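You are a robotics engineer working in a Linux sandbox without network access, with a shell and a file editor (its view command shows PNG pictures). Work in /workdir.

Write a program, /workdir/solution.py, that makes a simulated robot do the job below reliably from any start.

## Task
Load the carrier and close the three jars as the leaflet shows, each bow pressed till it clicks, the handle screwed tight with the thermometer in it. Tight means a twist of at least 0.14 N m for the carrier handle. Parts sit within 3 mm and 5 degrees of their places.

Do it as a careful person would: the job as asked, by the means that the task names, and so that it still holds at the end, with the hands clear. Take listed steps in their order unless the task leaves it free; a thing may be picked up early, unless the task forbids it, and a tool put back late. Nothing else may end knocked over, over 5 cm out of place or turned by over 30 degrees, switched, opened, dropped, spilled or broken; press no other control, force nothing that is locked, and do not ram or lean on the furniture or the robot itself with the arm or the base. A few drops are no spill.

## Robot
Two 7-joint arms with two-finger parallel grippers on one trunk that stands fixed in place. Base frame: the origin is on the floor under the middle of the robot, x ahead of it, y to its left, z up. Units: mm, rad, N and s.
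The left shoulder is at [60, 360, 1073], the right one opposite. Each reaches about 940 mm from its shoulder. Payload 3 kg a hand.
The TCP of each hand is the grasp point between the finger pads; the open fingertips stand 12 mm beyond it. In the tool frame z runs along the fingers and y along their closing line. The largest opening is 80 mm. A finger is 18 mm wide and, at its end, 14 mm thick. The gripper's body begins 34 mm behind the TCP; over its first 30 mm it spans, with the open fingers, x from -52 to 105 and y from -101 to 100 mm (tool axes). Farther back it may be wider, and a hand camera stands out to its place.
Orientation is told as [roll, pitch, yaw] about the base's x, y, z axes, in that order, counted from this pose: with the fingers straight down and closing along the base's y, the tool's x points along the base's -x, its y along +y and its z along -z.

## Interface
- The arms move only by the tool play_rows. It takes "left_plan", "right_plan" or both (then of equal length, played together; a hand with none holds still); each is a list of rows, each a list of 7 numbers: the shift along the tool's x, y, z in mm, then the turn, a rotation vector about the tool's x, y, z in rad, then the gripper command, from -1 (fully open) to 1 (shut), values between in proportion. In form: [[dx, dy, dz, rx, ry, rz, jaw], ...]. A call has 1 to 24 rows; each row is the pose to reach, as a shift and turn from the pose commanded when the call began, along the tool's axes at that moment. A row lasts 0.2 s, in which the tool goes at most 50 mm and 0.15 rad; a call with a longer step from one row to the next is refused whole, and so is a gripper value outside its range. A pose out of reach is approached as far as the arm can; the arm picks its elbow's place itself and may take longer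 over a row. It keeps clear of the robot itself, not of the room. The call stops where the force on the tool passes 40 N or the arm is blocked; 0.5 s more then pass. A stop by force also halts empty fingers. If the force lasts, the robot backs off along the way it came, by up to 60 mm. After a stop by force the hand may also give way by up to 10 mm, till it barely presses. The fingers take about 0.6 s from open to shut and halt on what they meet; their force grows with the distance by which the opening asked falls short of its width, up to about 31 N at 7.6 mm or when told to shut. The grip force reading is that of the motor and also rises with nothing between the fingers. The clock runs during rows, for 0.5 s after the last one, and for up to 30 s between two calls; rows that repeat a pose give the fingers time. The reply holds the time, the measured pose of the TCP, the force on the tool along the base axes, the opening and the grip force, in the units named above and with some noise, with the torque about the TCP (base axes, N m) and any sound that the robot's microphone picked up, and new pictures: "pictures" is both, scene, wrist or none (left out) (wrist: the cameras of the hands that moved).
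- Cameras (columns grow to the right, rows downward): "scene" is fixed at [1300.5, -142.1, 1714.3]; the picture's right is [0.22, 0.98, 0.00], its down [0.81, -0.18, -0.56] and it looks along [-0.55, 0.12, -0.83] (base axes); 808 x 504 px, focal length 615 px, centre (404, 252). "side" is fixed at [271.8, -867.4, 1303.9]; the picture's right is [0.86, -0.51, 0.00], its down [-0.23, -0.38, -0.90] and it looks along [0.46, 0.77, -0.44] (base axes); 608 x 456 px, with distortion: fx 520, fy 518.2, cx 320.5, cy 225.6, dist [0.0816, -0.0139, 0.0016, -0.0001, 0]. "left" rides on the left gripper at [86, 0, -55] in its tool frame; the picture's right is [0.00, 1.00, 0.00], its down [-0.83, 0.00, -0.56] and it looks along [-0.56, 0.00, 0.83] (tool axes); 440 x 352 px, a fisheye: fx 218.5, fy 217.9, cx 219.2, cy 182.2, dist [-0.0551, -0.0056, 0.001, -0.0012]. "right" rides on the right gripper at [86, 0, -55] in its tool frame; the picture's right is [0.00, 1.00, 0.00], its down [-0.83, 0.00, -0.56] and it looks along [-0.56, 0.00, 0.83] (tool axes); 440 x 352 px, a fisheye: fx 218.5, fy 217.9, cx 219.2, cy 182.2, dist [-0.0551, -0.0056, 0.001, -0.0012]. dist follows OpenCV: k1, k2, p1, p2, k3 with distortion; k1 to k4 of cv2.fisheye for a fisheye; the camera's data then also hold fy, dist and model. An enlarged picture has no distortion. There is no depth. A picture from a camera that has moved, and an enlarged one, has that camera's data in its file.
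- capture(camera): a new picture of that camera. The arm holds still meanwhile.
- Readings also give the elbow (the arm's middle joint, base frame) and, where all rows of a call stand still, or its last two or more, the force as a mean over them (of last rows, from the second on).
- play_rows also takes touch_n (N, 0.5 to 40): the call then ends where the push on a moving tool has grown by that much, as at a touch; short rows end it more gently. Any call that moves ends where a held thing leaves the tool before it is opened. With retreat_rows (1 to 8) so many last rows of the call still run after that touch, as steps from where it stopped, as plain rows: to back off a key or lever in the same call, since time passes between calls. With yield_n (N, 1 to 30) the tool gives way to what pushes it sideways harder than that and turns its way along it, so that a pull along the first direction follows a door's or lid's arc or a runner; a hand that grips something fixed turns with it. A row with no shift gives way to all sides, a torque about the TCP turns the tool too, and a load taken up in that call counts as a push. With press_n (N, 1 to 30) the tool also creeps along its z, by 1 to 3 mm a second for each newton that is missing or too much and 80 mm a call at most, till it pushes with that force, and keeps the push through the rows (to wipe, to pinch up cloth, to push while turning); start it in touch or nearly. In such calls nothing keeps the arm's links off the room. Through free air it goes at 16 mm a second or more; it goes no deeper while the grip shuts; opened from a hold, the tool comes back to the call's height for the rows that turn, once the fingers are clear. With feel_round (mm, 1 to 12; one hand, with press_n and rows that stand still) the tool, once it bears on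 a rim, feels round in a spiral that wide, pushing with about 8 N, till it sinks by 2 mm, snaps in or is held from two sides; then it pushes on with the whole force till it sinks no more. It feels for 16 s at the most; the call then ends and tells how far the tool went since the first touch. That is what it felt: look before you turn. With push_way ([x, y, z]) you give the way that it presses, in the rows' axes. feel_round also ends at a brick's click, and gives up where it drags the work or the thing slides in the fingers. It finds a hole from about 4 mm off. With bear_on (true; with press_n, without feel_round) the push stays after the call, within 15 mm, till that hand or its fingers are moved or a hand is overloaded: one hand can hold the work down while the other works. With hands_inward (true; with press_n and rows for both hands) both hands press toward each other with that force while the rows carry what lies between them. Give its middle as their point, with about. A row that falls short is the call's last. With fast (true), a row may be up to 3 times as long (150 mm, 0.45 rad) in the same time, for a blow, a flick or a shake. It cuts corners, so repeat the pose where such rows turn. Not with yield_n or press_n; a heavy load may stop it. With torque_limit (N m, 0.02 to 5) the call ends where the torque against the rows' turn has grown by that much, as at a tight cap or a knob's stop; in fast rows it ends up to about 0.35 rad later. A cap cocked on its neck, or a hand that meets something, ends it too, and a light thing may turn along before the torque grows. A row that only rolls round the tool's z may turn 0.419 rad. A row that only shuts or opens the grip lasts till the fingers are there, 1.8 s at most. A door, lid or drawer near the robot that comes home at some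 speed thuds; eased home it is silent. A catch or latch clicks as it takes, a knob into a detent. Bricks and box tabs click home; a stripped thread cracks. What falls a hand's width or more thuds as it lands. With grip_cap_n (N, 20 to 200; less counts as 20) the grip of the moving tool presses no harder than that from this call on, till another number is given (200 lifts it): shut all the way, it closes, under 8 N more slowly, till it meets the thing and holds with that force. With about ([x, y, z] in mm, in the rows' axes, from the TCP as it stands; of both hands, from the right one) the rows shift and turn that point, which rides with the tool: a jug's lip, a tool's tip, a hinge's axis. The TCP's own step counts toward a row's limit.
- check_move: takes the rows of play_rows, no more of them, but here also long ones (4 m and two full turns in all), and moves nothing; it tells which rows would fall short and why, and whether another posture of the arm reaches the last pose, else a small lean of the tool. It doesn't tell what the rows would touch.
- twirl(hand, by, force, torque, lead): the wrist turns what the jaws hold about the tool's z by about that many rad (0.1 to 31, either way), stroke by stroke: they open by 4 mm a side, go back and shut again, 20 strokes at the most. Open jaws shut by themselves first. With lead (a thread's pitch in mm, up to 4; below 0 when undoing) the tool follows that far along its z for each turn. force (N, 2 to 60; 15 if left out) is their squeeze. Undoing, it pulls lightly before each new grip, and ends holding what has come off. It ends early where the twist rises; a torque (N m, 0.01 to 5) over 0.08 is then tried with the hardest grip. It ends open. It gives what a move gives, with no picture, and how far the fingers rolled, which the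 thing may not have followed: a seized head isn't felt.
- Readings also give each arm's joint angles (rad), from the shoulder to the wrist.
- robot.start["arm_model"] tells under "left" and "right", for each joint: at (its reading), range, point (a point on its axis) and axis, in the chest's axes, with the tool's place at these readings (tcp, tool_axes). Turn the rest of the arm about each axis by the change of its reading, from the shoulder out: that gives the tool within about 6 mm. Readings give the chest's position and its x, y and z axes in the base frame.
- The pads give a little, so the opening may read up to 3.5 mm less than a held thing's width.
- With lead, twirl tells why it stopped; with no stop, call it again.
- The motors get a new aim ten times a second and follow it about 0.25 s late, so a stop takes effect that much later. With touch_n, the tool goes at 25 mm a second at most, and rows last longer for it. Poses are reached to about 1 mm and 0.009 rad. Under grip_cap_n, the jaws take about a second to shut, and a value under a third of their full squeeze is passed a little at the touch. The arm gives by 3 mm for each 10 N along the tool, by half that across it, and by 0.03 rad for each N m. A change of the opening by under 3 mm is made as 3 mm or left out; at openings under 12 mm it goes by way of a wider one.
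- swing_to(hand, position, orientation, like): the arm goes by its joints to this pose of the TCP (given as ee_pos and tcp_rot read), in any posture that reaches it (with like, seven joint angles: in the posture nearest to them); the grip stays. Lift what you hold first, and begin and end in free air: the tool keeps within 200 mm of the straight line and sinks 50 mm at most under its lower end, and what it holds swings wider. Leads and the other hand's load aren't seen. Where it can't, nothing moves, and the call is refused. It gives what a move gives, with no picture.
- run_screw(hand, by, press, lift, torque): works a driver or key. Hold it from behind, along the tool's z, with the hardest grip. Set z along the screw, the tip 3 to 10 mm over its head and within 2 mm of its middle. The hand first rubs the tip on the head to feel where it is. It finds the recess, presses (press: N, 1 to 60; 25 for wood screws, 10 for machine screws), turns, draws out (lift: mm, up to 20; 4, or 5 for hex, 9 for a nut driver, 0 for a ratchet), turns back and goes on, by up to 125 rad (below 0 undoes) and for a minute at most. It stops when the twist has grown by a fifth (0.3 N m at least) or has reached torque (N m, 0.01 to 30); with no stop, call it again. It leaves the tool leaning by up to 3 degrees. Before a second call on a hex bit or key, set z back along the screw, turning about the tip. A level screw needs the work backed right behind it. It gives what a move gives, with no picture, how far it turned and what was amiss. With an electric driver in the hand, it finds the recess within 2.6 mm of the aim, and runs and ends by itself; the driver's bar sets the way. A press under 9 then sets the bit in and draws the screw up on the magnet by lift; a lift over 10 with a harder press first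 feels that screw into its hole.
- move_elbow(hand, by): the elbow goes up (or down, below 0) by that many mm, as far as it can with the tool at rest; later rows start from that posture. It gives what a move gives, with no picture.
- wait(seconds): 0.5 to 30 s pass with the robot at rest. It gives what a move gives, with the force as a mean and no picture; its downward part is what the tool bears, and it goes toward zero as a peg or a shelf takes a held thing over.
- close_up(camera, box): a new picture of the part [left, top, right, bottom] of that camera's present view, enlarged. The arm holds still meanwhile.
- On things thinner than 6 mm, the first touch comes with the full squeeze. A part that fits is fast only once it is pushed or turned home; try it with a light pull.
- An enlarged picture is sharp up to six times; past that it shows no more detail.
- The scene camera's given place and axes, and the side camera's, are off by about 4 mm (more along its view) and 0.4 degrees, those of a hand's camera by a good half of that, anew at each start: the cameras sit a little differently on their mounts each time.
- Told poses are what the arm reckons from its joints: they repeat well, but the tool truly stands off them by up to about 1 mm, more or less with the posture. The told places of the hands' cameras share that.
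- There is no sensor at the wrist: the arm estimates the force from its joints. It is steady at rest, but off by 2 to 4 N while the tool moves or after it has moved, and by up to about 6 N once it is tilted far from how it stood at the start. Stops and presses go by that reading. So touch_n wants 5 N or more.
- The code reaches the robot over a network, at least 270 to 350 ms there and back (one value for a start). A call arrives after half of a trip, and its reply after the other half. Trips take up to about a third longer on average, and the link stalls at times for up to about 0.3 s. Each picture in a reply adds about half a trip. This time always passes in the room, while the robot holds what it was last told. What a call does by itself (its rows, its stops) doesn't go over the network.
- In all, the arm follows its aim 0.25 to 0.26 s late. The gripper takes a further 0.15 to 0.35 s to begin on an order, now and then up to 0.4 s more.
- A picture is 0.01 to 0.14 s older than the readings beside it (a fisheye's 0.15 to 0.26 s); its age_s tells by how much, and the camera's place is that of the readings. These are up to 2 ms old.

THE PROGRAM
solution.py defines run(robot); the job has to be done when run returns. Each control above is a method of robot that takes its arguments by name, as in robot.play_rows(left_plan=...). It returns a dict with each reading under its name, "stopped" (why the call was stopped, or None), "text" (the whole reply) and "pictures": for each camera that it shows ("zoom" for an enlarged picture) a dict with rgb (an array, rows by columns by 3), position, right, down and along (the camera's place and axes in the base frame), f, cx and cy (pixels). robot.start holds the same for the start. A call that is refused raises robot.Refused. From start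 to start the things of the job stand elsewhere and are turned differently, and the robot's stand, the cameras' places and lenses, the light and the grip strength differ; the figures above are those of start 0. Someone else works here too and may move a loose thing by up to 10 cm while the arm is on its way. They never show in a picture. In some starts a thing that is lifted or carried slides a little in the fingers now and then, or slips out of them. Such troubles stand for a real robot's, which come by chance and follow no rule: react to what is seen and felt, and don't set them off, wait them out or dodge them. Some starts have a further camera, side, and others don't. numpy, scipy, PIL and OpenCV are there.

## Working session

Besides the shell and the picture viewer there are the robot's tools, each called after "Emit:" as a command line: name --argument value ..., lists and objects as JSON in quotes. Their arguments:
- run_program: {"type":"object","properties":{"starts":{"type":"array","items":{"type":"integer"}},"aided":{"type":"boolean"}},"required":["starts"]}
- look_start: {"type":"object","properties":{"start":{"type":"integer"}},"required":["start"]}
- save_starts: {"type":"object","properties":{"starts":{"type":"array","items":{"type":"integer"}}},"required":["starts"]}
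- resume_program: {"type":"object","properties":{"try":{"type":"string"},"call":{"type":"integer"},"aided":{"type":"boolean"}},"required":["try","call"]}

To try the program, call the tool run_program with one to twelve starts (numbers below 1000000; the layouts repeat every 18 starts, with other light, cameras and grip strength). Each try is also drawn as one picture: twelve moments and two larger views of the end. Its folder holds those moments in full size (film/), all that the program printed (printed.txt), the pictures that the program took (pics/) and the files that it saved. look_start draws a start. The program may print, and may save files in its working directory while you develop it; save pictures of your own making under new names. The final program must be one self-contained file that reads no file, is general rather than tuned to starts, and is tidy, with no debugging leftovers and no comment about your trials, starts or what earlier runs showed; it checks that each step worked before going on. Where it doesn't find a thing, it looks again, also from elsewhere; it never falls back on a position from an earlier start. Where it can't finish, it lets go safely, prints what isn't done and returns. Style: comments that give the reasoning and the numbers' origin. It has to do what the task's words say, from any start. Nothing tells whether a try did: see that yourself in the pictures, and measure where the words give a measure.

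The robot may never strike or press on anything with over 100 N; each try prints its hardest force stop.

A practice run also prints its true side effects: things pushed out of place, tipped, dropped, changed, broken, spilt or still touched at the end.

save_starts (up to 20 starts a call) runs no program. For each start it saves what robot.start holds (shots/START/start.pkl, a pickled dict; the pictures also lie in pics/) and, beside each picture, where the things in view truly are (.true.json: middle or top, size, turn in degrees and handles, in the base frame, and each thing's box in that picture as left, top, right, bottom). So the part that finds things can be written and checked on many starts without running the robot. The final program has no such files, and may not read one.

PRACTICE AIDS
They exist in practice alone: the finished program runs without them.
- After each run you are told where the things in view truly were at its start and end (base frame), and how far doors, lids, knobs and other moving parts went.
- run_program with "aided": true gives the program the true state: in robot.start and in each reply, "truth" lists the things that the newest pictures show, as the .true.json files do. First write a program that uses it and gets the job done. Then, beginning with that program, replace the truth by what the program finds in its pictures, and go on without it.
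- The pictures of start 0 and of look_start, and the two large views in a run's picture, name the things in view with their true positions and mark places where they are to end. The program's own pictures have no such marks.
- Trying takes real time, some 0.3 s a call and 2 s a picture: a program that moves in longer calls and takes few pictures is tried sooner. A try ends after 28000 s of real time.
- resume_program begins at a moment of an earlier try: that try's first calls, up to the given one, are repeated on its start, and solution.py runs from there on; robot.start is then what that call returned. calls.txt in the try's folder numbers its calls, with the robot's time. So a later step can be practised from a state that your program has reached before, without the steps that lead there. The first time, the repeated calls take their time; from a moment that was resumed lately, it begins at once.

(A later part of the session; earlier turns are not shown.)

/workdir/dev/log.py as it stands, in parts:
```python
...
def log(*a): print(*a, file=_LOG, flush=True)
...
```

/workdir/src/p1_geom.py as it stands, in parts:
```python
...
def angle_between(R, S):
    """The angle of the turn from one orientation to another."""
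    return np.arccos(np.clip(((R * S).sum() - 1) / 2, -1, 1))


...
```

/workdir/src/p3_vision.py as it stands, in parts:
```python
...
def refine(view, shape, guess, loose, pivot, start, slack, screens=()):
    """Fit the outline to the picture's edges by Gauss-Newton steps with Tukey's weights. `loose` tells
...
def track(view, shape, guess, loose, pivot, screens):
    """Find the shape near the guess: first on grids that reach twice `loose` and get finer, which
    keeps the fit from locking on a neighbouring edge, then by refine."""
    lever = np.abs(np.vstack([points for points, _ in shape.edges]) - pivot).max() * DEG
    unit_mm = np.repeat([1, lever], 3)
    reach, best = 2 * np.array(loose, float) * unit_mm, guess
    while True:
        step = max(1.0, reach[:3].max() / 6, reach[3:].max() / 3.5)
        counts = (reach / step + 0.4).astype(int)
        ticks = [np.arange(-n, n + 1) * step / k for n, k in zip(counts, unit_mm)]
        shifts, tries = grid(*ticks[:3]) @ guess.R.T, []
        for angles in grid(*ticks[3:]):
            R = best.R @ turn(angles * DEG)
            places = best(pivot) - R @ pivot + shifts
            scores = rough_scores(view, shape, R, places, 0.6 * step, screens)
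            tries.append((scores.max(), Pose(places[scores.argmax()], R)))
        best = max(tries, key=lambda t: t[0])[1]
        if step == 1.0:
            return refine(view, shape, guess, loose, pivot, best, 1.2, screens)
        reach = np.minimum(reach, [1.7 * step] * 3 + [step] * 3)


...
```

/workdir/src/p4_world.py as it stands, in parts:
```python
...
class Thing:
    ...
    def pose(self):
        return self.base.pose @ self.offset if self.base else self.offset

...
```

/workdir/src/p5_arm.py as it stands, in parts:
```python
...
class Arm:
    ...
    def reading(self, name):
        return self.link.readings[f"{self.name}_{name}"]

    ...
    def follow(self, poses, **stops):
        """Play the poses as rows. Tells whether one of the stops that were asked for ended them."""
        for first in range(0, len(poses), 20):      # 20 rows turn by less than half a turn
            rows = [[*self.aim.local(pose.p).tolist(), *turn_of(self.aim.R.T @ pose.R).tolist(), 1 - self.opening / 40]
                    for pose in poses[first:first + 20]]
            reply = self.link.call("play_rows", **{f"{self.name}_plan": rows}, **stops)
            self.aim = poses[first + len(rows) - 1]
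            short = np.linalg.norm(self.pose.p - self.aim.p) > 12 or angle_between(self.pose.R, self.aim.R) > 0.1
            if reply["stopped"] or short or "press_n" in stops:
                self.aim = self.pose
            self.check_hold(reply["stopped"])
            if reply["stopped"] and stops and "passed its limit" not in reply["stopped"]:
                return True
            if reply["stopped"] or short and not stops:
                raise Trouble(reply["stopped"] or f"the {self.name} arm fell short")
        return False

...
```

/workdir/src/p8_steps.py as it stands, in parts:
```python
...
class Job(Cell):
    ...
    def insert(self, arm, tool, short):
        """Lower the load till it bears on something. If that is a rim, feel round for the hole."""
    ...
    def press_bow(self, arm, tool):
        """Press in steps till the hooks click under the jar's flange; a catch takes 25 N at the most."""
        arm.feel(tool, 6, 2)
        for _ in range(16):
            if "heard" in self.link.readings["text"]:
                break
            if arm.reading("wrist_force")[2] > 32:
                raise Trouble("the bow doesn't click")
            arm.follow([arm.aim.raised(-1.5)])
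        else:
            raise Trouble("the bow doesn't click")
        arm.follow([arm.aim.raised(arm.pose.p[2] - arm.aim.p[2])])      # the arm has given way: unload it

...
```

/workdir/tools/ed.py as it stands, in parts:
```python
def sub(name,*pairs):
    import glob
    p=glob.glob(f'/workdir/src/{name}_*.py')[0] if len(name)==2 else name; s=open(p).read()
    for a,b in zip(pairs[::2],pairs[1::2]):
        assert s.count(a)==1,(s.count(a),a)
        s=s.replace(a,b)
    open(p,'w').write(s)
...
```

```bash
cd /workdir && ls runs/003_start0 runs/003_start0/pics | head -60; ls pics | head; ls tools dev
```

```text
runs/003_start0:
bow_obl.json
bow_obl.png
bow_top.json
bow_top.png
calls.txt
car_obl.json
car_obl.png
car_top.json
car_top.png
film
film.png
ha_obl.json
ha_obl.png
ha_obl2.json
ha_obl2.png
jar_obl.json
jar_obl.png
jar_side.json
jar_side.png
jar_side2.json
jar_side2.png
leaf.json
leaf.png
leaf2.json
leaf2.png
lid_obl.json
lid_obl.png
lid_side.json
lid_side.png
lid_top.json
lid_top.png
log.txt
pics
printed.txt
ring_obl.json
ring_obl.png
solution.py
stud.json
stud.png
th_obl.json
th_obl.png

runs/003_start0/pics:
000_left.json
000_left.png
000_right.json
000_right.png
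000_scene.json
000_scene.png
000_side.json
000_side.png
002_zoom.json
002_zoom.png
005_zoom.json
005_zoom.png
007_zoom.json
007_zoom.png
009_zoom.json
009_zoom.png
dev:
base0.py
e1.py
e10.py
e11.py
e12.py
e13.py
e2.py
e3.py
e4.py
e5.py
e6.py
e7.py
e8.py
e9.py
log.py

tools:
build.sh
ed.py
lay.py
lg.sh
mont.py
ov.py
vis.py
```

View /workdir/runs/003_start0/leaf.png

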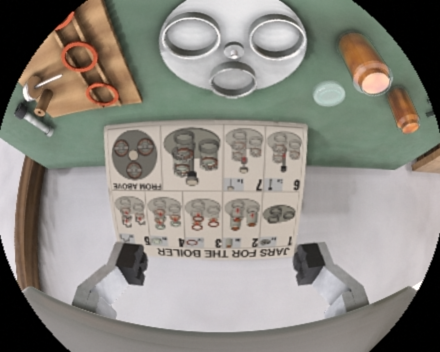

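View /workdir/runs/003_start0/leaf2.png

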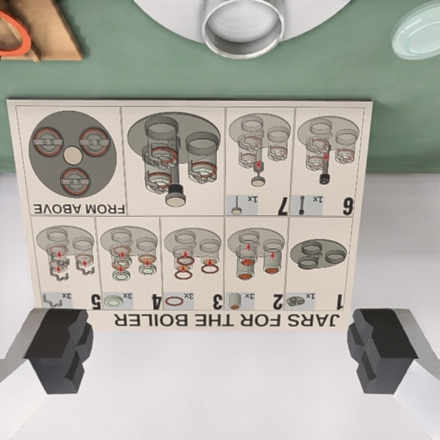

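```bash
cd /workdir && cat tools/ed.py tools/build.sh tools/lg.sh && python3 - <<'EOF'
import sys; sys.path.insert(0,'/workdir/tools')
from ed import *
sub('p5', '''            short = np.linalg.norm(self.pose.p - self.aim.p) > 12 or angle_between(self.pose.R, self.aim.R) > 0.1
''', '''            give = np.linalg.norm(self.reading("wrist_force"))      # a stretched arm gives by up to 0.7 mm a newton
            short = np.linalg.norm(self.pose.p - self.aim.p) > 10 + give or angle_between(self.pose.R, self.aim.R) > 0.1
''')
sub('p3', '''        if step == 1.0:
            return refine(view, shape, guess, loose, pivot, best, 1.2, screens)
''', '''        if step == 1.0:
            fits = [refine(view, shape, guess, loose, pivot, start, 1.2, screens) for start in (guess, best)]
            return max(fits, key=lambda fit: fit.match)
''', '''keeps the fit from locking on a neighbouring edge, then by refine."""''', '''keeps the fit from locking on a neighbouring edge, then by refine, from there and from the guess."""''')
sub('p8', '''if "heard" in self.link.readings["text"]:''', '''if "snap" in self.link.readings["text"]:''')
EOF
tools/build.sh
```

```text
def sub(name,*pairs):
    import glob
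    p=glob.glob(f'/workdir/src/{name}_*.py')[0] if len(name)==2 else name; s=open(p).read()
    for a,b in zip(pairs[::2],pairs[1::2]):
        assert s.count(a)==1,(s.count(a),a)
        s=s.replace(a,b)
    open(p,'w').write(s)
def between(name,a,b,new):
    import glob
    p=glob.glob(f'/workdir/src/{name}_*.py')[0] if len(name)==2 else name; s=open(p).read()
    assert s.count(a)==1,(s.count(a),a); i=s.index(a); j=s.index(b,i+1) if b else len(s)
    open(p,'w').write(s[:i]+new+s[j:])
#!/bin/bash
cd /workdir; if [ "$1" = final ]; then cat src/p*.py > solution.py; else cat src/p*.py dev/log.py "$@" > solution.py; fi; python3 -m py_compile solution.py && wc -l solution.py
#!/bin/bash
# compact log view
grep -v "np.float" $1 | grep -v "^left\|^right\|^chest" | sed -e "s/'size': \[[^]]*\], //; s/stop=None//; s/stopped in row/STOP/; s/; the commanded pose.*got//; s/the force on the tool changed by as much as was asked/touch/" | awk '/^[0-9]+ /{printf "%s %s ", $1, substr($2,1,5); next}{print}' | sed -e 's/  */ /g' | cut -c1-${2:-220}
1537 solution.py
```

Emit:
run_program --starts '[0,1,2,3,4,6,7,8,9,10,11,12]'

```text
start 0: the program ran to its end; ended at 1044 s after 477 calls; force stops 0; side effects: none; picture: runs/019_start0/film.png
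truly, at the start (base frame, mm): jar carrier middle [787.0, -53.0, 751.0], turned -88.0 degrees; small jar of apricots middle [745.0, 103.0, 778.0], turned 71.0 degrees; rubber ring middle [663.0, -249.0, 758.0], turned -91.0 degrees; glass lid middle [589.0, 86.0, 746.0], turned 49.0 degrees; small jar of apricots middle [593.0, 432.0, 778.0], turned 124.0 degrees; rubber ring middle [753.0, -251.0, 758.0], turned -91.0 degrees; glass lid middle [858.0, 108.0, 746.0], turned 125.0 degrees; small jar of apricots middle [812.0, 251.0, 778.0], turned 21.0 degrees; rubber ring middle [843.0, -252.0, 758.0], turned -91.0 degrees; glass lid middle [633.0, 305.0, 746.0], turned -27.0 degrees; dial thermometer middle [767.0, -327.0, 769.0], turned 1.0 degrees; spring bow middle [682.0, 213.0, 746.0], turned -99.0 degrees; spring bow middle [701.0, 436.0, 746.0], turned 176.0 degrees; spring bow middle [793.0, 384.0, 746.0], turned -134.0 degrees; carrier handle middle [875.0, -471.0, 754.0], turned -85.0 degrees; draining board middle [753.0, -306.0, 765.0], turned -91.0 degrees
truly, at the end (base frame, mm): jar carrier middle [676.0, -42.0, 751.0], turned -92.0 degrees; small jar of apricots middle [732.0, -45.0, 783.0], turned 84.0 degrees; rubber ring middle [647.0, -90.0, 813.0], turned -105.0 degrees; glass lid middle [732.0, -44.0, 821.0], turned 30.0 degrees; small jar of apricots middle [647.0, -90.0, 783.0], turned 122.0 degrees; rubber ring middle [732.0, -45.0, 813.0], turned -93.0 degrees; glass lid middle [651.0, 6.0, 821.0], turned 77.0 degrees; small jar of apricots middle [650.0, 7.0, 783.0], turned 18.0 degrees; rubber ring middle [651.0, 6.0, 813.0], turned -93.0 degrees; glass lid middle [646.0, -89.0, 821.0], turned -30.0 degrees; dial thermometer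 middle [677.0, -42.0, 855.0], turned -170.0 degrees; spring bow middle [647.0, -90.0, 824.0], turned -32.0 degrees; spring bow middle [732.0, -45.0, 824.0], turned -33.0 degrees; spring bow middle [650.0, 7.0, 824.0], turned -32.0 degrees; carrier handle middle [676.0, -42.0, 818.0], turned -166.0 degrees
done

start 1: the program ran to its end; ended at 856 s after 436 calls; force stops 0; side effects: none; picture: runs/019_start1/film.png
truly, at the start (base frame, mm): jar carrier middle [777.0, 34.0, 751.0], turned -167.0 degrees; small jar of apricots middle [582.0, 498.0, 778.0], turned 27.0 degrees; rubber ring middle [630.0, -204.0, 758.0], turned -75.0 degrees; glass lid middle [679.0, 335.0, 746.0], turned -172.0 degrees; small jar of apricots middle [833.0, 196.0, 778.0], turned -102.0 degrees; rubber ring middle [717.0, -181.0, 758.0], turned -75.0 degrees; glass lid middle [792.0, 299.0, 746.0], turned 133.0 degrees; small jar of apricots middle [918.0, 380.0, 778.0], turned -106.0 degrees; rubber ring middle [805.0, -159.0, 758.0], turned -75.0 degrees; glass lid middle [610.0, 44.0, 746.0], turned 13.0 degrees; dial thermometer middle [889.0, -254.0, 769.0], turned -15.0 degrees; spring bow middle [571.0, 308.0, 746.0], turned -100.0 degrees; spring bow middle [697.0, 214.0, 746.0], turned 89.0 degrees; spring bow middle [794.0, 479.0, 746.0], turned -137.0 degrees; carrier handle middle [657.0, -333.0, 762.0], turned -75.0 degrees; draining board middle [731.0, -235.0, 765.0], turned -75.0 degrees
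truly, at the end (base frame, mm): jar carrier middle [692.0, -5.0, 751.0], turned -162.0 degrees; small jar of apricots middle [637.0, 7.0, 783.0], turned -15.0 degrees; rubber ring middle [637.0, 7.0, 813.0], turned -86.0 degrees; glass lid middle [637.0, 7.0, 821.0], turned -168.0 degrees; small jar of apricots middle [708.0, -58.0, 783.0], turned -98.0 degrees; rubber ring middle [708.0, -59.0, 813.0], turned -71.0 degrees; glass lid middle [708.0, -58.0, 821.0], turned 136.0 degrees; small jar of apricots middle [730.0, 37.0, 783.0], turned -178.0 degrees; rubber ring middle [729.0, 37.0, 813.0], turned -71.0 degrees; glass lid middle [729.0, 37.0, 821.0], turned 76.0 degrees; dial thermometer middle [893.0, -255.0, 769.0], turned -15.0 degrees; spring bow middle [708.0, -58.0, 824.0], turned -103.0 degrees; spring bow middle [637.0, 7.0, 824.0], turned 78.0 degrees; spring bow middle [737.0, -478.0, 746.0], turned 19.0 degrees; carrier handle middle [657.0, -333.0, 762.0], turned -75.0 degrees
again: the jar isn't between the fingers
again: the left hand missed the bow
again: the left hand missed the bow
again: the right arm fell short
again: the right arm fell short
again: the right arm fell short
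again: the right arm fell short
again: the right arm fell short
again: the right arm fell short
stopped: a step fails again and again
not done: bow, handle, thermometer

start 2: the program ran to its end; ended at 1136 s after 510 calls; force stops 0; side effects: none; picture: runs/019_start2/film.png
truly, at the start (base frame, mm): jar carrier middle [739.0, -105.0, 751.0], turned -89.0 degrees; small jar of apricots middle [589.0, -139.0, 778.0], turned -124.0 degrees; rubber ring middle [625.0, -274.0, 758.0], turned -89.0 degrees; glass lid middle [658.0, 326.0, 746.0], turned -69.0 degrees; small jar of apricots middle [587.0, 57.0, 778.0], turned -74.0 degrees; rubber ring middle [715.0, -273.0, 758.0], turned -89.0 degrees; glass lid middle [827.0, 194.0, 746.0], turned 118.0 degrees; small jar of apricots middle [779.0, 61.0, 778.0], turned 68.0 degrees; rubber ring middle [805.0, -271.0, 758.0], turned -89.0 degrees; glass lid middle [700.0, 167.0, 746.0], turned -92.0 degrees; dial thermometer middle [821.0, -522.0, 761.0], turned -76.0 degrees; spring bow middle [588.0, -42.0, 746.0], turned -90.0 degrees; spring bow middle [639.0, 245.0, 746.0], turned -5.0 degrees; spring bow middle [784.0, 333.0, 746.0], turned 82.0 degrees; carrier handle middle [872.0, -422.0, 758.0], turned -145.0 degrees; draining board middle [716.0, -328.0, 765.0], turned -89.0 degrees
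truly, at the end (base frame, mm): jar carrier middle [661.0, -63.0, 751.0], turned -90.0 degrees; small jar of apricots middle [632.0, -111.0, 783.0], turned -139.0 degrees; rubber ring middle [633.0, -14.0, 813.0], turned -92.0 degrees; glass lid middle [633.0, -14.0, 821.0], turned -55.0 degrees; small jar of apricots middle [633.0, -14.0, 783.0], turned -73.0 degrees; rubber ring middle [632.0, -112.0, 813.0], turned -105.0 degrees; glass lid middle [716.0, -63.0, 821.0], turned 118.0 degrees; small jar of apricots middle [716.0, -63.0, 783.0], turned 83.0 degrees; rubber ring middle [716.0, -63.0, 813.0], turned -137.0 degrees; glass lid middle [632.0, -111.0, 821.0], turned -92.0 degrees; dial thermometer middle [661.0, -63.0, 855.0], turned 177.0 degrees; spring bow middle [716.0, -63.0, 824.0], turned 30.0 degrees; spring bow middle [633.0, -14.0, 824.0], turned 30.0 degrees; spring bow middle [632.0, -111.0, 824.0], turned 30.0 degrees; carrier handle middle [661.0, -63.0, 818.0], turned -147.0 degrees; draining board middle [716.0, -328.0, 765.0], turned -89.0 degrees
again: the ring slipped from the right hand
done

start 3: the program ran to its end; ended at 661 s after 303 calls; force stops 0; side effects: none; picture: runs/019_start3/film.png
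truly, at the start (base frame, mm): jar carrier middle [746.0, 38.0, 751.0], turned 90.0 degrees; small jar of apricots middle [581.0, 15.0, 778.0], turned -28.0 degrees; rubber ring middle [630.0, -200.0, 758.0], turned -92.0 degrees; glass lid middle [578.0, 105.0, 746.0], turned -174.0 degrees; small jar of apricots middle [950.0, 321.0, 778.0], turned -126.0 degrees; rubber ring middle [720.0, -203.0, 758.0], turned -92.0 degrees; glass lid middle [743.0, 311.0, 746.0], turned -83.0 degrees; small jar of apricots middle [833.0, 250.0, 778.0], turned -88.0 degrees; rubber ring middle [810.0, -206.0, 758.0], turned -92.0 degrees; glass lid middle [798.0, 411.0, 746.0], turned -133.0 degrees; dial thermometer middle [651.0, -419.0, 752.0], turned 161.0 degrees; spring bow middle [724.0, 201.0, 746.0], turned -165.0 degrees; spring bow middle [637.0, 420.0, 746.0], turned 177.0 degrees; spring bow middle [620.0, 203.0, 746.0], turned 38.0 degrees; carrier handle middle [839.0, -387.0, 758.0], turned -152.0 degrees; draining board middle [718.0, -258.0, 765.0], turned -92.0 degrees
truly, at the end (base frame, mm): jar carrier middle [690.0, 12.0, 751.0], turned 91.0 degrees; small jar of apricots middle [634.0, 12.0, 783.0], turned -28.0 degrees; rubber ring middle [630.0, -200.0, 758.0], turned -92.0 degrees; glass lid middle [578.0, 105.0, 746.0], turned -174.0 degrees; small jar of apricots middle [1014.0, 378.0, 769.0], turned -59.0 degrees; rubber ring middle [720.0, -203.0, 758.0], turned -92.0 degrees; glass lid middle [743.0, 311.0, 746.0], turned -83.0 degrees; small jar of apricots middle [719.0, -36.0, 783.0], turned -88.0 degrees; rubber ring middle [810.0, -206.0, 758.0], turned -92.0 degrees; glass lid middle [798.0, 411.0, 746.0], turned -133.0 degrees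; dial thermometer middle [651.0, -419.0, 752.0], turned 161.0 degrees; spring bow middle [724.0, 201.0, 746.0], turned -165.0 degrees; spring bow middle [637.0, 420.0, 746.0], turned 177.0 degrees; spring bow middle [620.0, 203.0, 746.0], turned 38.0 degrees; carrier handle middle [839.0, -387.0, 758.0], turned -152.0 degrees
again: the jar slipped from the left hand
again: the left arm fell short
again: no jar is to be seen
again: no jar is to be seen
again: no jar is to be seen
again: the left arm fell short
again: no jar is to be seen
again: the left arm fell short
stopped: a step fails again and again
not done: jar, ring, ring, ring, lid, lid, lid, bow, bow, bow, handle, thermometer

start 4: the program ran to its end; ended at 1085 s after 506 calls; force stops 0; side effects: none; picture: runs/019_start4/film.png
truly, at the start (base frame, mm): jar carrier middle [776.0, 34.0, 751.0], turned -97.0 degrees; small jar of apricots middle [685.0, 425.0, 778.0], turned 15.0 degrees; rubber ring middle [637.0, -186.0, 758.0], turned -98.0 degrees; glass lid middle [587.0, 31.0, 746.0], turned -33.0 degrees; small jar of apricots middle [794.0, 200.0, 778.0], turned 142.0 degrees; rubber ring middle [726.0, -199.0, 758.0], turned -98.0 degrees; glass lid middle [631.0, 335.0, 746.0], turned 0.0 degrees; small jar of apricots middle [678.0, 219.0, 778.0], turned 25.0 degrees; rubber ring middle [815.0, -212.0, 758.0], turned -98.0 degrees; glass lid middle [765.0, 294.0, 746.0], turned -102.0 degrees; dial thermometer middle [758.0, -286.0, 769.0], turned 111.0 degrees; spring bow middle [770.0, 510.0, 746.0], turned -93.0 degrees; spring bow middle [563.0, 426.0, 746.0], turned -100.0 degrees; spring bow middle [807.0, 384.0, 746.0], turned -129.0 degrees; carrier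 handle middle [725.0, -363.0, 757.0], turned 23.0 degrees; draining board middle [718.0, -253.0, 765.0], turned -98.0 degrees
truly, at the end (base frame, mm): jar carrier middle [688.0, 12.0, 751.0], turned -101.0 degrees; small jar of apricots middle [651.0, -31.0, 783.0], turned 18.0 degrees; rubber ring middle [651.0, -31.0, 813.0], turned -112.0 degrees; glass lid middle [669.0, 64.0, 821.0], turned 1.0 degrees; small jar of apricots middle [670.0, 64.0, 783.0], turned 131.0 degrees; rubber ring middle [742.0, 0.0, 813.0], turned -99.0 degrees; glass lid middle [651.0, -30.0, 821.0], turned 4.0 degrees; small jar of apricots middle [742.0, 0.0, 783.0], turned 28.0 degrees; rubber ring middle [670.0, 64.0, 813.0], turned -99.0 degrees; glass lid middle [742.0, 0.0, 821.0], turned -99.0 degrees; dial thermometer middle [689.0, 11.0, 855.0], turned -149.0 degrees; spring bow middle [742.0, 0.0, 824.0], turned -42.0 degrees; spring bow middle [651.0, -31.0, 824.0], turned -42.0 degrees; spring bow middle [670.0, 64.0, 824.0], turned -41.0 degrees; carrier handle middle [688.0, 12.0, 818.0], turned -161.0 degrees
again: the thermometer isn't between the fingers
done

start 6: the program ran to its end; ended at 420 s after 194 calls; force stops 0; side effects: none; picture: runs/019_start6/film.png
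truly, at the start (base frame, mm): jar carrier middle [752.0, -140.0, 751.0], turned 92.0 degrees; small jar of apricots middle [789.0, 210.0, 778.0], turned 164.0 degrees; rubber ring middle [677.0, -336.0, 758.0], turned -92.0 degrees; glass lid middle [584.0, -128.0, 746.0], turned -160.0 degrees; small jar of apricots middle [657.0, 287.0, 778.0], turned 98.0 degrees; rubber ring middle [767.0, -339.0, 758.0], turned -92.0 degrees; glass lid middle [918.0, 236.0, 746.0], turned 166.0 degrees; small jar of apricots middle [853.0, 47.0, 778.0], turned -170.0 degrees; rubber ring middle [857.0, -342.0, 758.0], turned -92.0 degrees; glass lid middle [568.0, 88.0, 746.0], turned -80.0 degrees; dial thermometer middle [708.0, -471.0, 769.0], turned -142.0 degrees; spring bow middle [796.0, 302.0, 746.0], turned 116.0 degrees; spring bow middle [641.0, 34.0, 746.0], turned -98.0 degrees; spring bow middle [633.0, 179.0, 746.0], turned 137.0 degrees; carrier handle middle [618.0, -444.0, 757.0], turned -48.0 degrees; draining board middle [765.0, -394.0, 765.0], turned -92.0 degrees
truly, at the end (base frame, mm): jar carrier middle [688.0, -13.0, 751.0], turned 80.0 degrees; small jar of apricots middle [764.0, 477.0, 778.0], turned 168.0 degrees; rubber ring middle [677.0, -336.0, 758.0], turned -92.0 degrees; glass lid middle [584.0, -128.0, 746.0], turned -160.0 degrees; small jar of apricots middle [632.0, -3.0, 783.0], turned 103.0 degrees; rubber ring middle [767.0, -339.0, 758.0], turned -92.0 degrees; glass lid middle [918.0, 236.0, 746.0], turned 166.0 degrees; small jar of apricots middle [853.0, 47.0, 778.0], turned -170.0 degrees; rubber ring middle [857.0, -342.0, 758.0], turned -92.0 degrees; glass lid middle [568.0, 88.0, 746.0], turned -80.0 degrees;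 dial thermometer middle [708.0, -471.0, 769.0], turned -142.0 degrees; spring bow middle [796.0, 302.0, 746.0], turned 116.0 degrees; spring bow middle [602.0, 442.0, 746.0], turned -53.0 degrees; spring bow middle [633.0, 179.0, 746.0], turned 137.0 degrees; carrier handle middle [618.0, -444.0, 757.0], turned -48.0 degrees
again: the jar doesn't go in
again: the jar doesn't go in
again: the jar doesn't go in
again: the jar doesn't go in
again: the jar doesn't go in
again: the jar doesn't go in
again: the jar doesn't go in
again: the jar doesn't go in
stopped: a step fails again and again
not done: jar, jar, ring, ring, ring, lid, lid, lid, bow, bow, bow, handle, thermometer

start 7: the program ran to its end; ended at 497 s after 232 calls; force stops 0; side effects: none; picture: runs/019_start7/film.png
truly, at the start (base frame, mm): jar carrier middle [781.0, 24.0, 751.0], turned -87.0 degrees; small jar of apricots middle [605.0, 203.0, 778.0], turned 12.0 degrees; rubber ring middle [679.0, -162.0, 758.0], turned -96.0 degrees; glass lid middle [594.0, 445.0, 746.0], turned 87.0 degrees; small jar of apricots middle [624.0, 6.0, 778.0], turned -62.0 degrees; rubber ring middle [769.0, -171.0, 758.0], turned -96.0 degrees; glass lid middle [623.0, 307.0, 746.0], turned -72.0 degrees; small jar of apricots middle [820.0, 458.0, 778.0], turned 97.0 degrees; rubber ring middle [858.0, -180.0, 758.0], turned -96.0 degrees; glass lid middle [715.0, 407.0, 746.0], turned -14.0 degrees; dial thermometer middle [568.0, -184.0, 761.0], turned -59.0 degrees; spring bow middle [784.0, 197.0, 746.0], turned 102.0 degrees; spring bow middle [788.0, 310.0, 746.0], turned -10.0 degrees; spring bow middle [877.0, 231.0, 746.0], turned -62.0 degrees; carrier handle middle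 [782.0, -358.0, 758.0], turned -145.0 degrees; draining board middle [763.0, -226.0, 765.0], turned -96.0 degrees
truly, at the end (base frame, mm): jar carrier middle [684.0, 24.0, 751.0], turned -80.0 degrees; small jar of apricots middle [647.0, 67.0, 783.0], turned -23.0 degrees; rubber ring middle [647.0, 67.0, 813.0], turned -97.0 degrees; glass lid middle [594.0, 445.0, 746.0], turned 87.0 degrees; small jar of apricots middle [665.0, -28.0, 783.0], turned -36.0 degrees; rubber ring middle [665.0, -28.0, 813.0], turned -84.0 degrees; glass lid middle [623.0, 307.0, 746.0], turned -72.0 degrees; small jar of apricots middle [739.0, 35.0, 783.0], turned 92.0 degrees; rubber ring middle [739.0, 34.0, 818.0], turned -98.0 degrees; glass lid middle [715.0, 407.0, 746.0], turned -14.0 degrees; dial thermometer middle [568.0, -184.0, 761.0], turned -59.0 degrees; spring bow middle [757.0, 563.0, 746.0], turned 57.0 degrees; spring bow middle [788.0, 310.0, 746.0], turned -10.0 degrees; spring bow middle [877.0, 231.0, 746.0], turned -62.0 degrees; carrier handle middle [782.0, -358.0, 759.0], turned -145.0 degrees
again: the carrier isn't between the fingers
again: the left hand met something over the bow
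again: the ring doesn't sit right
again: there is no way to take the ring
again: there is no way to take the ring
again: there is no way to take the ring
again: there is no way to take the ring
again: there is no way to take the ring
again: there is no way to take the ring
again: there is no way to take the ring
stopped: a step fails again and again
not done: ring, lid, lid, lid, bow, bow, bow, handle, thermometer

start 8: the program ran to its end; ended at 155 s after 52 calls; force stops 0; side effects: none; picture: runs/019_start8/film.png
truly, at the start (base frame, mm): jar carrier middle [750.0, 57.0, 751.0], turned -87.0 degrees; small jar of apricots middle [590.0, 166.0, 778.0], turned -54.0 degrees; rubber ring middle [656.0, -147.0, 758.0], turned -91.0 degrees; glass lid middle [598.0, 302.0, 746.0], turned -3.0 degrees; small jar of apricots middle [694.0, 233.0, 778.0], turned 177.0 degrees; rubber ring middle [746.0, -149.0, 758.0], turned -91.0 degrees; glass lid middle [837.0, 469.0, 746.0], turned -106.0 degrees; small jar of apricots middle [851.0, 250.0, 778.0], turned 80.0 degrees; rubber ring middle [836.0, -150.0, 758.0], turned -91.0 degrees; glass lid middle [923.0, 353.0, 746.0], turned -66.0 degrees; dial thermometer middle [766.0, -411.0, 761.0], turned 74.0 degrees; spring bow middle [613.0, 403.0, 746.0], turned 77.0 degrees; spring bow middle [827.0, 386.0, 746.0], turned -13.0 degrees; spring bow middle [701.0, 518.0, 746.0], turned -179.0 degrees; carrier handle middle [869.0, -81.0, 757.0], turned -160.0 degrees; draining board middle [745.0, -204.0, 765.0], turned -91.0 degrees
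truly, at the end (base frame, mm): jar carrier middle [750.0, 57.0, 751.0], turned -87.0 degrees; small jar of apricots middle [590.0, 166.0, 778.0], turned -54.0 degrees; rubber ring middle [656.0, -147.0, 758.0], turned -91.0 degrees; glass lid middle [598.0, 302.0, 746.0], turned -3.0 degrees; small jar of apricots middle [694.0, 233.0, 778.0], turned 177.0 degrees; rubber ring middle [746.0, -149.0, 758.0], turned -91.0 degrees; glass lid middle [837.0, 469.0, 746.0], turned -106.0 degrees; small jar of apricots middle [851.0, 250.0, 778.0], turned 80.0 degrees; rubber ring middle [836.0, -150.0, 758.0], turned -91.0 degrees; glass lid middle [923.0, 353.0, 746.0], turned -66.0 degrees; dial thermometer middle [766.0, -411.0, 761.0], turned 74.0 degrees; spring bow middle [613.0, 403.0, 746.0], turned 77.0 degrees; spring bow middle [827.0, 386.0, 746.0], turned -13.0 degrees; spring bow middle [701.0, 518.0, 746.0], turned -179.0 degrees; carrier handle middle [869.0, -77.0, 757.0], turned -160.0 degrees
again: the right hand missed the handle
again: the right arm fell short
again: the right arm fell short
again: the right arm fell short
again: the right arm fell short
again: the right arm fell short
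again: the right arm fell short
again: the right arm fell short
stopped: a step fails again and again
not done: jar, jar, jar, ring, ring, ring, lid, lid, lid, bow, bow, bow, handle, thermometer

start 9: the program ran to its end; ended at 1033 s after 467 calls; force stops 0; side effects: none; picture: runs/019_start9/film.png
truly, at the start (base frame, mm): jar carrier middle [787.0, -167.0, 751.0], turned 73.0 degrees; small jar of apricots middle [641.0, 307.0, 778.0], turned 169.0 degrees; rubber ring middle [676.0, -364.0, 758.0], turned -92.0 degrees; glass lid middle [614.0, -156.0, 746.0], turned 31.0 degrees; small jar of apricots middle [900.0, 159.0, 778.0], turned 24.0 degrees; rubber ring middle [766.0, -366.0, 758.0], turned -92.0 degrees; glass lid middle [684.0, 37.0, 746.0], turned 8.0 degrees; small jar of apricots middle [783.0, 18.0, 778.0], turned 82.0 degrees; rubber ring middle [856.0, -369.0, 758.0], turned -92.0 degrees; glass lid middle [723.0, 175.0, 746.0], turned -123.0 degrees; dial thermometer middle [828.0, -590.0, 752.0], turned 91.0 degrees; spring bow middle [597.0, -2.0, 746.0], turned -77.0 degrees; spring bow middle [753.0, 324.0, 746.0], turned 165.0 degrees; spring bow middle [594.0, 108.0, 746.0], turned 159.0 degrees; carrier handle middle [640.0, -509.0, 758.0], turned 73.0 degrees
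truly, at the end (base frame, mm): jar carrier middle [651.0, -82.0, 751.0], turned 71.0 degrees; small jar of apricots middle [597.0, -64.0, 783.0], turned 165.0 degrees; rubber ring middle [597.0, -64.0, 813.0], turned -90.0 degrees; glass lid middle [660.0, -136.0, 821.0], turned 13.0 degrees; small jar of apricots middle [694.0, -46.0, 783.0], turned -24.0 degrees; rubber ring middle [661.0, -137.0, 813.0], turned -109.0 degrees; glass lid middle [597.0, -64.0, 821.0], turned 19.0 degrees; small jar of apricots middle [661.0, -137.0, 783.0], turned 116.0 degrees; rubber ring middle [693.0, -46.0, 813.0], turned -94.0 degrees; glass lid middle [693.0, -46.0, 821.0], turned -112.0 degrees; dial thermometer middle [828.0, -590.0, 752.0], turned 91.0 degrees; spring bow middle [597.0, -64.0, 824.0], turned -110.0 degrees; spring bow middle [694.0, -46.0, 824.0], turned 71.0 degrees; spring bow middle [661.0, -137.0, 824.0], turned -110.0 degrees; carrier handle middle [651.0, -82.0, 818.0], turned -169.0 degrees; draining board middle [764.0, -421.0, 765.0], turned -92.0 degrees
again: the jar isn't between the fingers
again: there is no way to take the thermometer
again: there is no way to take the thermometer
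again: there is no way to take the thermometer
again: there is no way to take the thermometer
again: there is no way to take the thermometer
again: there is no way to take the thermometer
again: there is no way to take the thermometer
again: there is no way to take the thermometer
stopped: a step fails again and again
not done: thermometer

start 10: the program ran to its end; ended at 654 s after 348 calls; force stops 0; side effects: none; picture: runs/019_start10/film.png
truly, at the start (base frame, mm): jar carrier middle [772.0, 41.0, 751.0], turned 167.0 degrees; small jar of apricots middle [581.0, -37.0, 778.0], turned -19.0 degrees; rubber ring middle [680.0, -157.0, 758.0], turned -103.0 degrees; glass lid middle [576.0, 227.0, 746.0], turned 72.0 degrees; small jar of apricots middle [672.0, 202.0, 778.0], turned 88.0 degrees; rubber ring middle [768.0, -177.0, 758.0], turned -103.0 degrees; glass lid middle [711.0, 315.0, 746.0], turned -131.0 degrees; small jar of apricots middle [797.0, 217.0, 778.0], turned 49.0 degrees; rubber ring middle [855.0, -196.0, 758.0], turned -103.0 degrees; glass lid middle [853.0, 323.0, 746.0], turned 149.0 degrees; dial thermometer middle [851.0, -346.0, 761.0], turned 55.0 degrees; spring bow middle [587.0, 465.0, 746.0], turned 179.0 degrees; spring bow middle [713.0, 511.0, 746.0], turned -149.0 degrees; spring bow middle [590.0, 321.0, 746.0], turned -25.0 degrees; carrier handle middle [562.0, -222.0, 754.0], turned -168.0 degrees; draining board middle [756.0, -230.0, 765.0], turned -103.0 degrees
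truly, at the end (base frame, mm): jar carrier middle [682.0, 10.0, 751.0], turned 165.0 degrees; small jar of apricots middle [668.0, -45.0, 783.0], turned 25.0 degrees; rubber ring middle [669.0, -45.0, 813.0], turned -120.0 degrees; glass lid middle [668.0, -46.0, 821.0], turned 74.0 degrees; small jar of apricots middle [735.0, 24.0, 783.0], turned 43.0 degrees; rubber ring middle [735.0, 24.0, 813.0], turned -102.0 degrees; glass lid middle [735.0, 25.0, 821.0], turned -116.0 degrees; small jar of apricots middle [642.0, 50.0, 783.0], turned 49.0 degrees; rubber ring middle [642.0, 49.0, 813.0], turned -102.0 degrees; glass lid middle [642.0, 49.0, 821.0], turned 134.0 degrees; dial thermometer middle [851.0, -346.0, 761.0], turned 55.0 degrees; spring bow middle [735.0, 24.0, 824.0], turned -15.0 degrees; spring bow middle [713.0, 511.0, 746.0], turned -149.0 degrees; spring bow middle [668.0, -45.0, 824.0], turned -14.0 degrees; carrier handle middle [562.0, -222.0, 754.0], turned -168.0 degrees
again: the jar isn't between the fingers
again: the jar isn't between the fingers
again: there is no way to take the bow
again: there is no way to take the bow
again: there is no way to take the bow
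again: there is no way to take the bow
again: there is no way to take the bow
again: there is no way to take the bow
again: there is no way to take the bow
again: there is no way to take the bow
stopped: a step fails again and again
not done: bow, handle, thermometer

start 11: the program ran to its end; ended at 537 s after 258 calls; force stops 0; side effects: none; picture: runs/019_start11/film.png
truly, at the start (base frame, mm): jar carrier middle [750.0, 0.0, 751.0], turned -90.0 degrees; small jar of apricots middle [585.0, -72.0, 778.0], turned -162.0 degrees; rubber ring middle [634.0, -213.0, 758.0], turned -89.0 degrees; glass lid middle [597.0, 50.0, 746.0], turned -109.0 degrees; small jar of apricots middle [663.0, 283.0, 778.0], turned 47.0 degrees; rubber ring middle [724.0, -211.0, 758.0], turned -89.0 degrees; glass lid middle [763.0, 308.0, 746.0], turned 101.0 degrees; small jar of apricots middle [779.0, 178.0, 778.0], turned 18.0 degrees; rubber ring middle [814.0, -209.0, 758.0], turned -89.0 degrees; glass lid middle [910.0, 341.0, 746.0], turned 148.0 degrees; dial thermometer middle [842.0, -134.0, 761.0], turned -144.0 degrees; spring bow middle [604.0, 424.0, 746.0], turned 154.0 degrees; spring bow middle [602.0, 138.0, 746.0], turned -40.0 degrees; spring bow middle [707.0, 405.0, 746.0], turned -157.0 degrees; carrier handle middle [794.0, -347.0, 762.0], turned 111.0 degrees; draining board middle [725.0, -266.0, 765.0], turned -89.0 degrees
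truly, at the end (base frame, mm): jar carrier middle [691.0, 1.0, 751.0], turned -91.0 degrees; small jar of apricots middle [665.0, 50.0, 783.0], turned -179.0 degrees; rubber ring middle [665.0, 50.0, 813.0], turned -88.0 degrees; glass lid middle [665.0, 51.0, 821.0], turned -94.0 degrees; small jar of apricots middle [663.0, -47.0, 783.0], turned 46.0 degrees; rubber ring middle [663.0, -46.0, 813.0], turned -95.0 degrees; glass lid middle [663.0, -46.0, 821.0], turned 100.0 degrees; small jar of apricots middle [747.0, 1.0, 783.0], turned 35.0 degrees; rubber ring middle [747.0, 2.0, 813.0], turned -88.0 degrees; glass lid middle [910.0, 341.0, 746.0], turned 148.0 degrees; dial thermometer middle [788.0, -529.0, 752.0], turned -143.0 degrees; spring bow middle [604.0, 424.0, 746.0], turned 154.0 degrees; spring bow middle [602.0, 138.0, 746.0], turned -40.0 degrees; spring bow middle [707.0, 405.0, 746.0], turned -157.0 degrees; carrier handle middle [794.0, -347.0, 762.0], turned 111.0 degrees
again: there is no way to take the lid
again: there is no way to take the lid
again: there is no way to take the lid
again: there is no way to take the lid
again: there is no way to take the lid
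again: there is no way to take the lid
again: there is no way to take the lid
again: there is no way to take the lid
stopped: a step fails again and again
not done: lid, bow, bow, bow, handle, thermometer

start 12: the program ran to its end; ended at 412 s after 198 calls; force stops 0; side effects: none; picture: runs/019_start12/film.png
truly, at the start (base frame, mm): jar carrier middle [774.0, -49.0, 751.0], turned -149.0 degrees; small jar of apricots middle [591.0, 63.0, 778.0], turned 67.0 degrees; rubber ring middle [664.0, -303.0, 758.0], turned -83.0 degrees; glass lid middle [594.0, -163.0, 746.0], turned 6.0 degrees; small jar of apricots middle [751.0, 147.0, 778.0], turned -90.0 degrees; rubber ring middle [753.0, -292.0, 758.0], turned -83.0 degrees; glass lid middle [937.0, 347.0, 746.0], turned -180.0 degrees; small jar of apricots middle [912.0, 195.0, 778.0], turned 149.0 degrees; rubber ring middle [842.0, -281.0, 758.0], turned -83.0 degrees; glass lid middle [618.0, 151.0, 746.0], turned -91.0 degrees; dial thermometer middle [571.0, -383.0, 761.0], turned -16.0 degrees; spring bow middle [642.0, 411.0, 746.0], turned 90.0 degrees; spring bow middle [871.0, 436.0, 746.0], turned -62.0 degrees; spring bow middle [618.0, 300.0, 746.0], turned 111.0 degrees; carrier handle middle [840.0, -357.0, 762.0], turned 59.0 degrees; draining board middle [760.0, -346.0, 765.0], turned -83.0 degrees
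truly, at the end (base frame, mm): jar carrier middle [691.0, -8.0, 751.0], turned -154.0 degrees; small jar of apricots middle [634.0, -4.0, 783.0], turned 156.0 degrees; rubber ring middle [634.0, -4.0, 813.0], turned -88.0 degrees; glass lid middle [601.0, -600.0, 746.0], turned 6.0 degrees; small jar of apricots middle [717.0, -58.0, 783.0], turned -94.0 degrees; rubber ring middle [753.0, -292.0, 758.0], turned -83.0 degrees; glass lid middle [937.0, 347.0, 746.0], turned -180.0 degrees; small jar of apricots middle [722.0, 39.0, 783.0], turned 116.0 degrees; rubber ring middle [715.0, -60.0, 819.0], turned -85.0 degrees; glass lid middle [618.0, 151.0, 746.0], turned -91.0 degrees; dial thermometer middle [571.0, -383.0, 761.0], turned -16.0 degrees; spring bow middle [642.0, 411.0, 746.0], turned 90.0 degrees; spring bow middle [871.0, 436.0, 746.0], turned -62.0 degrees; spring bow middle [618.0, 300.0, 746.0], turned 111.0 degrees; carrier handle middle [840.0, -357.0, 762.0], turned 59.0 degrees
again: the jar isn't between the fingers
again: the ring doesn't sit right
again: there is no way to take the ring
again: there is no way to take the ring
again: there is no way to take the ring
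again: there is no way to take the ring
again: there is no way to take the ring
again: there is no way to take the ring
again: there is no way to take the ring
stopped: a step fails again and again
not done: ring, ring, lid, lid, lid, bow, bow, bow, handle, thermometer
```

```bash
cd /workdir && cat > tools/tr.sh <<'EOF'
#!/bin/bash
# tools/tr.sh RUN N [before] [after] [width]: the log around the Nth trouble
f=/workdir/runs/$1/log.txt; n=$(grep -n "^TROUBLE" $f | sed -n "$2p" | cut -d: -f1)
sed -n "$((n-${3:-14})),$((n+${4:-3}))p" $f | sed -e 's/\.0\b//g; s/, /,/g; s/stopped in row/row/; s/the force on the tool changed by as much as was asked.*/touch/; s/^ *//' | cut -c1-${5:-170}
EOF
chmod +x tools/tr.sh; tools/tr.sh 019_start1 2 12 0; echo ...; tools/tr.sh 019_start1 4 22 12; echo; echo ==== 8;  tools/tr.sh 019_start8 1 12 14
```

```text
c368 t=722 l 3  p=[784.5,449.2,840.6] r=[0,0,-2] F=[-1,-0.2,-0.9] Tz=0.21 w=16.1  
pick bow@[780,480,747]
c369 t=726 l 20  p=[786.5,473.2,852.5] r=[-0,0,-146] F=[0.8,1,-1.5] Tz=0.18 w=16.1  
c370 t=728 l 5  p=[787.1,477.7,855.3] r=[-0,-0,178] F=[-0.3,0.7,0.5] Tz=0.1 w=16.1  
c371 t=730 l 1  p=[786.4,479.3,855] r=[0,-0,178] F=[-0.8,1.4,1.7] Tz=0.06 w=77.5  
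v083 bow loose=[4,0.5,4,0,4,0] m=0.94/289 at=[780.2,481.6,745.7] d=[0.1,1.9,-0.8] rot=[-0,0,-0.4] 0.2s
c373 t=732 l 1  p=[787,481.2,841] r=[0,-0,178] F=[-1.2,-1,0.3] Tz=0.09 w=77.5  
c374 t=735 l 8 {'touch_n': 8} p=[786.5,479.2,803.8] r=[-1,-0,178] F=[0.2,-1.3,-0.4] Tz=0.07 w=77.5  left hand out of reach,approached as far as the arm can: row 5 (row 5:
c375 t=738 l 17 {'touch_n': 8} p=[787,478,774.7] r=[-1,-0,178] F=[-0.7,-0.9,1.1] Tz=0.26 w=77.5  left hand out of reach,approached as far as the arm can: row 11 (row 11: 
v084 bow loose=[2,0.5,2,0,2,0] m=0.93/289 at=[780.1,481.7,745.3] d=[-0.1,0.1,-0.4] rot=[-0,0,-0.1] 0.1s
c377 t=740 l 1  p=[787.3,478.5,775] r=[-1,-0,178] F=[0,-1,0] Tz=0.07 w=0  
c378 t=742 l 1  p=[787.2,478.5,775] r=[-1,-0,178] F=[-0.1,-1.1,-0.1] Tz=0.07 w=78.5  
TROUBLE in pick after c378: the left hand missed the bow
...
c407 t=796 l 8 {'touch_n': 8} p=[784.5,486.3,766.3] r=[0,0,-137] F=[-1.6,0.6,-1] Tz=0.22 w=77.7  
c408 t=798 l 4 {'touch_n': 8} p=[784.1,486.7,754.5] r=[0,0,-137] F=[-1.3,0.2,0.2] Tz=0.29 w=77.7  
v090 bow loose=[2,0.5,2,0,2,0] m=0.92/288 at=[780.2,482,745.6] d=[-0.3,-0.2,-0.2] rot=[0,0,0] 0.1s
c410 t=800 l 1  p=[784.2,486.6,754.7] r=[0,0,-137] F=[-1.3,0.2,0.2] Tz=0.3 w=62.9  
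GOT bow@[780,482,746] left role=1 spot=[0,0,-11] lean=0 w=62.9 in tool [0.1,0,9.2]
hand_over left
c411 t=805 l 20  p=[612.6,199.9,877.9] r=[-0,-42,-93] F=[1.5,0.9,-0.4] Tz=0.12 w=62.9  
c412 t=806 l 1  p=[600.7,180.2,877.2] r=[-0,-45,-89] F=[2.2,0.9,-0.2] Tz=0.04 w=62.9  
c413 t=810 r 16  p=[602.5,111.8,932.4] r=[0,-45,90] F=[0.4,-1,1.3] Tz=-0.3 w=32.2  
sight_held right bow@[600,169,875]
v091 bow loose=[1.5,3,3,2.5,1.5,1.5] m=0.83/201 at=[599.7,170.7,877] d=[-0.7,1.6,1.7] rot=[0.4,1,0.9] 2.6s
c415 t=815 r 1  p=[601.2,138.6,909.6] r=[1,-45,90] F=[0,-0.1,0.6] Tz=-0.4 w=32.2  
c416 t=816 r 1  p=[601.4,138.2,908.6] r=[1,-45,90] F=[0.2,-0.5,1.9] Tz=-0.36 w=32.2  
c417 t=817 r 1  p=[601.4,138.1,908.7] r=[1,-45,90] F=[0.3,-0.5,1.8] Tz=-0.35 w=32.2  
c418 t=818 r 1  p=[601.4,138.2,908.7] r=[1,-45,90] F=[0.3,-0.4,1.8] Tz=-0.36 w=32.2  
c419 t=820 r 7 {'touch_n': 8} p=[600.7,155.4,891.3] r=[2,-45,89] F=[0.1,-0.7,0.2] Tz=-0.22 w=32.2  
c420 t=822 r 1  p=[600.9,155.6,891.1] r=[2,-45,89] F=[2.4,-1.2,0.5] Tz=-0.26 w=15.3  
c421 t=823 l 1  p=[600.9,179.8,877.6] r=[-0,-45,-90] F=[-0.6,0.6,-1] Tz=0.34 w=79.8  
c422 t=825 l 2  p=[601,222.1,920.5] r=[-0,-45,-90] F=[1.3,0.4,-0.5] Tz=0.18 w=79.8  
c423 t=828 l 8  p=[400,450.2,1000.5] r=[0,-0,-90] F=[-0.1,-1.2,-1.4] Tz=0.08 w=79.8  
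put_on right bow
c424 t=830 r 20  p=[625,132.8,892.5] r=[1,-37,105] F=[1.2,-0.4,0.1] Tz=-0.2 w=15.3  right hand out of reach,approached as far as the arm can: row 6 (row 6: joint 1,2 at i
TROUBLE in put_on after c424: the right arm fell short
recover 
put_on right bow
c425 t=831 r 14  p=[625.3,132.3,892.9] r=[2,-36,104] F=[1.1,0.8,1.5] Tz=-0.15 w=15.3  right hand out of reach,approached as far as the arm can: row 1 (row 1: joint 1 at i
TROUBLE in put_on after c425: the right arm fell short
recover 
put_on right bow
c426 t=832 r 14  p=[626.4,130.9,892.8] r=[2,-36,104] F=[1,0.7,0.2] Tz=-0.15 w=15.3  right hand out of reach,approached as far as the arm can: row 1 (row 1: joint 1 at its
TROUBLE in put_on after c426: the right arm fell short
recover 
put_on right bow
c427 t=833 r 14  p=[626.2,131.2,892.9] r=[1,-36,105] F=[1.2,0.1,-0.3] Tz=-0.2 w=15.3  right hand out of reach,approached as far as the arm can: row 1 (row 1: joint 1 at i
TROUBLE in put_on after c427: the right arm fell short

==== 8
pick handle@[867,-81,762]
c34 t=119 l 16  p=[398.7,449.4,998.9] r=[0,-0,-90] F=[-0.2,-0.8,1.7] Tz=-0.07 w=79.9  
c35 t=123 r 16  p=[836.4,-38,882.7] r=[4,-30,22] F=[-2.3,1.3,0.6] Tz=0.07 w=79.9  
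c36 t=125 r 1  p=[836.1,-38.3,883.8] r=[4,-30,22] F=[-0.8,0.6,-1.7] Tz=0.13 w=42.1  
v015 handle loose=[4,1.5,4,3,3,0] m=0.65/227 at=[866.7,-81.6,760.7] d=[0,-0.9,-2.1] rot=[-2.5,-1,-1] 0.5s
v015 handle loose=[4,4,4,6,6,0] m=0.70/220 at=[868.8,-81.4,758.3] d=[2.1,-0.8,-4.5] rot=[-4.3,-1.7,-2.4] 1.1s
c38 t=128 r 3  p=[837.1,-37.8,850] r=[1,-30,22] F=[-1.5,-0.6,-0.9] Tz=0.16 w=42.1  
c39 t=132 r 6 {'touch_n': 8} p=[837.1,-38.1,791.5] r=[1,-30,22] F=[-1.3,-0.1,0.1] Tz=0.23 w=42.1  
c40 t=133 r 4 {'touch_n': 8} p=[837.4,-37.5,780.3] r=[1,-30,22] F=[-2.3,1.2,-0.7] Tz=0.17 w=42.1  
v016 handle loose=[2,1.5,2,2,2,0] m=0.54/187 at=[865.9,-81.5,758.5] d=[-0.9,0.1,-2.2] rot=[-2,-0.9,0.7] 0.3s
c42 t=136 r 1  p=[837.5,-38.3,779.6] r=[1,-30,22] F=[-0.1,-0.3,-1.3] Tz=0.2 w=0  
c43 t=138 r 1  p=[837.4,-38.3,779.5] r=[1,-30,22] F=[-0.2,-0.3,-1.3] Tz=0.22 w=41.8  
TROUBLE in pick after c43: the right hand missed the handle
recover 
c44 t=139 r 2  p=[836.7,-37.8,849.6] r=[1,-30,22] F=[-0.7,-0.1,-0.9] Tz=0.12 w=41.8  
fetch_carrier 
pick handle@[866,-82,758]
c45 t=142 r 20  p=[835.1,-38,856.3] r=[1,-15,67] F=[-0.3,-0.9,-0.4] Tz=0.12 w=41.8  right hand out of reach,approached as far as the arm can: row 11 (row 11: the arm is s
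TROUBLE in pick after c45: the right arm fell short
recover 
fetch_carrier 
pick handle@[866,-82,758]
c46 t=144 r 20  p=[834.3,-38,856.4] r=[1,-15,69] F=[-2.4,-0.2,-0.1] Tz=0.05 w=41.8  right hand out of reach,approached as far as the arm can: row 1 (row 1: the arm is str
TROUBLE in pick after c46: the right arm fell short
recover 
fetch_carrier 
pick handle@[866,-82,758]
```

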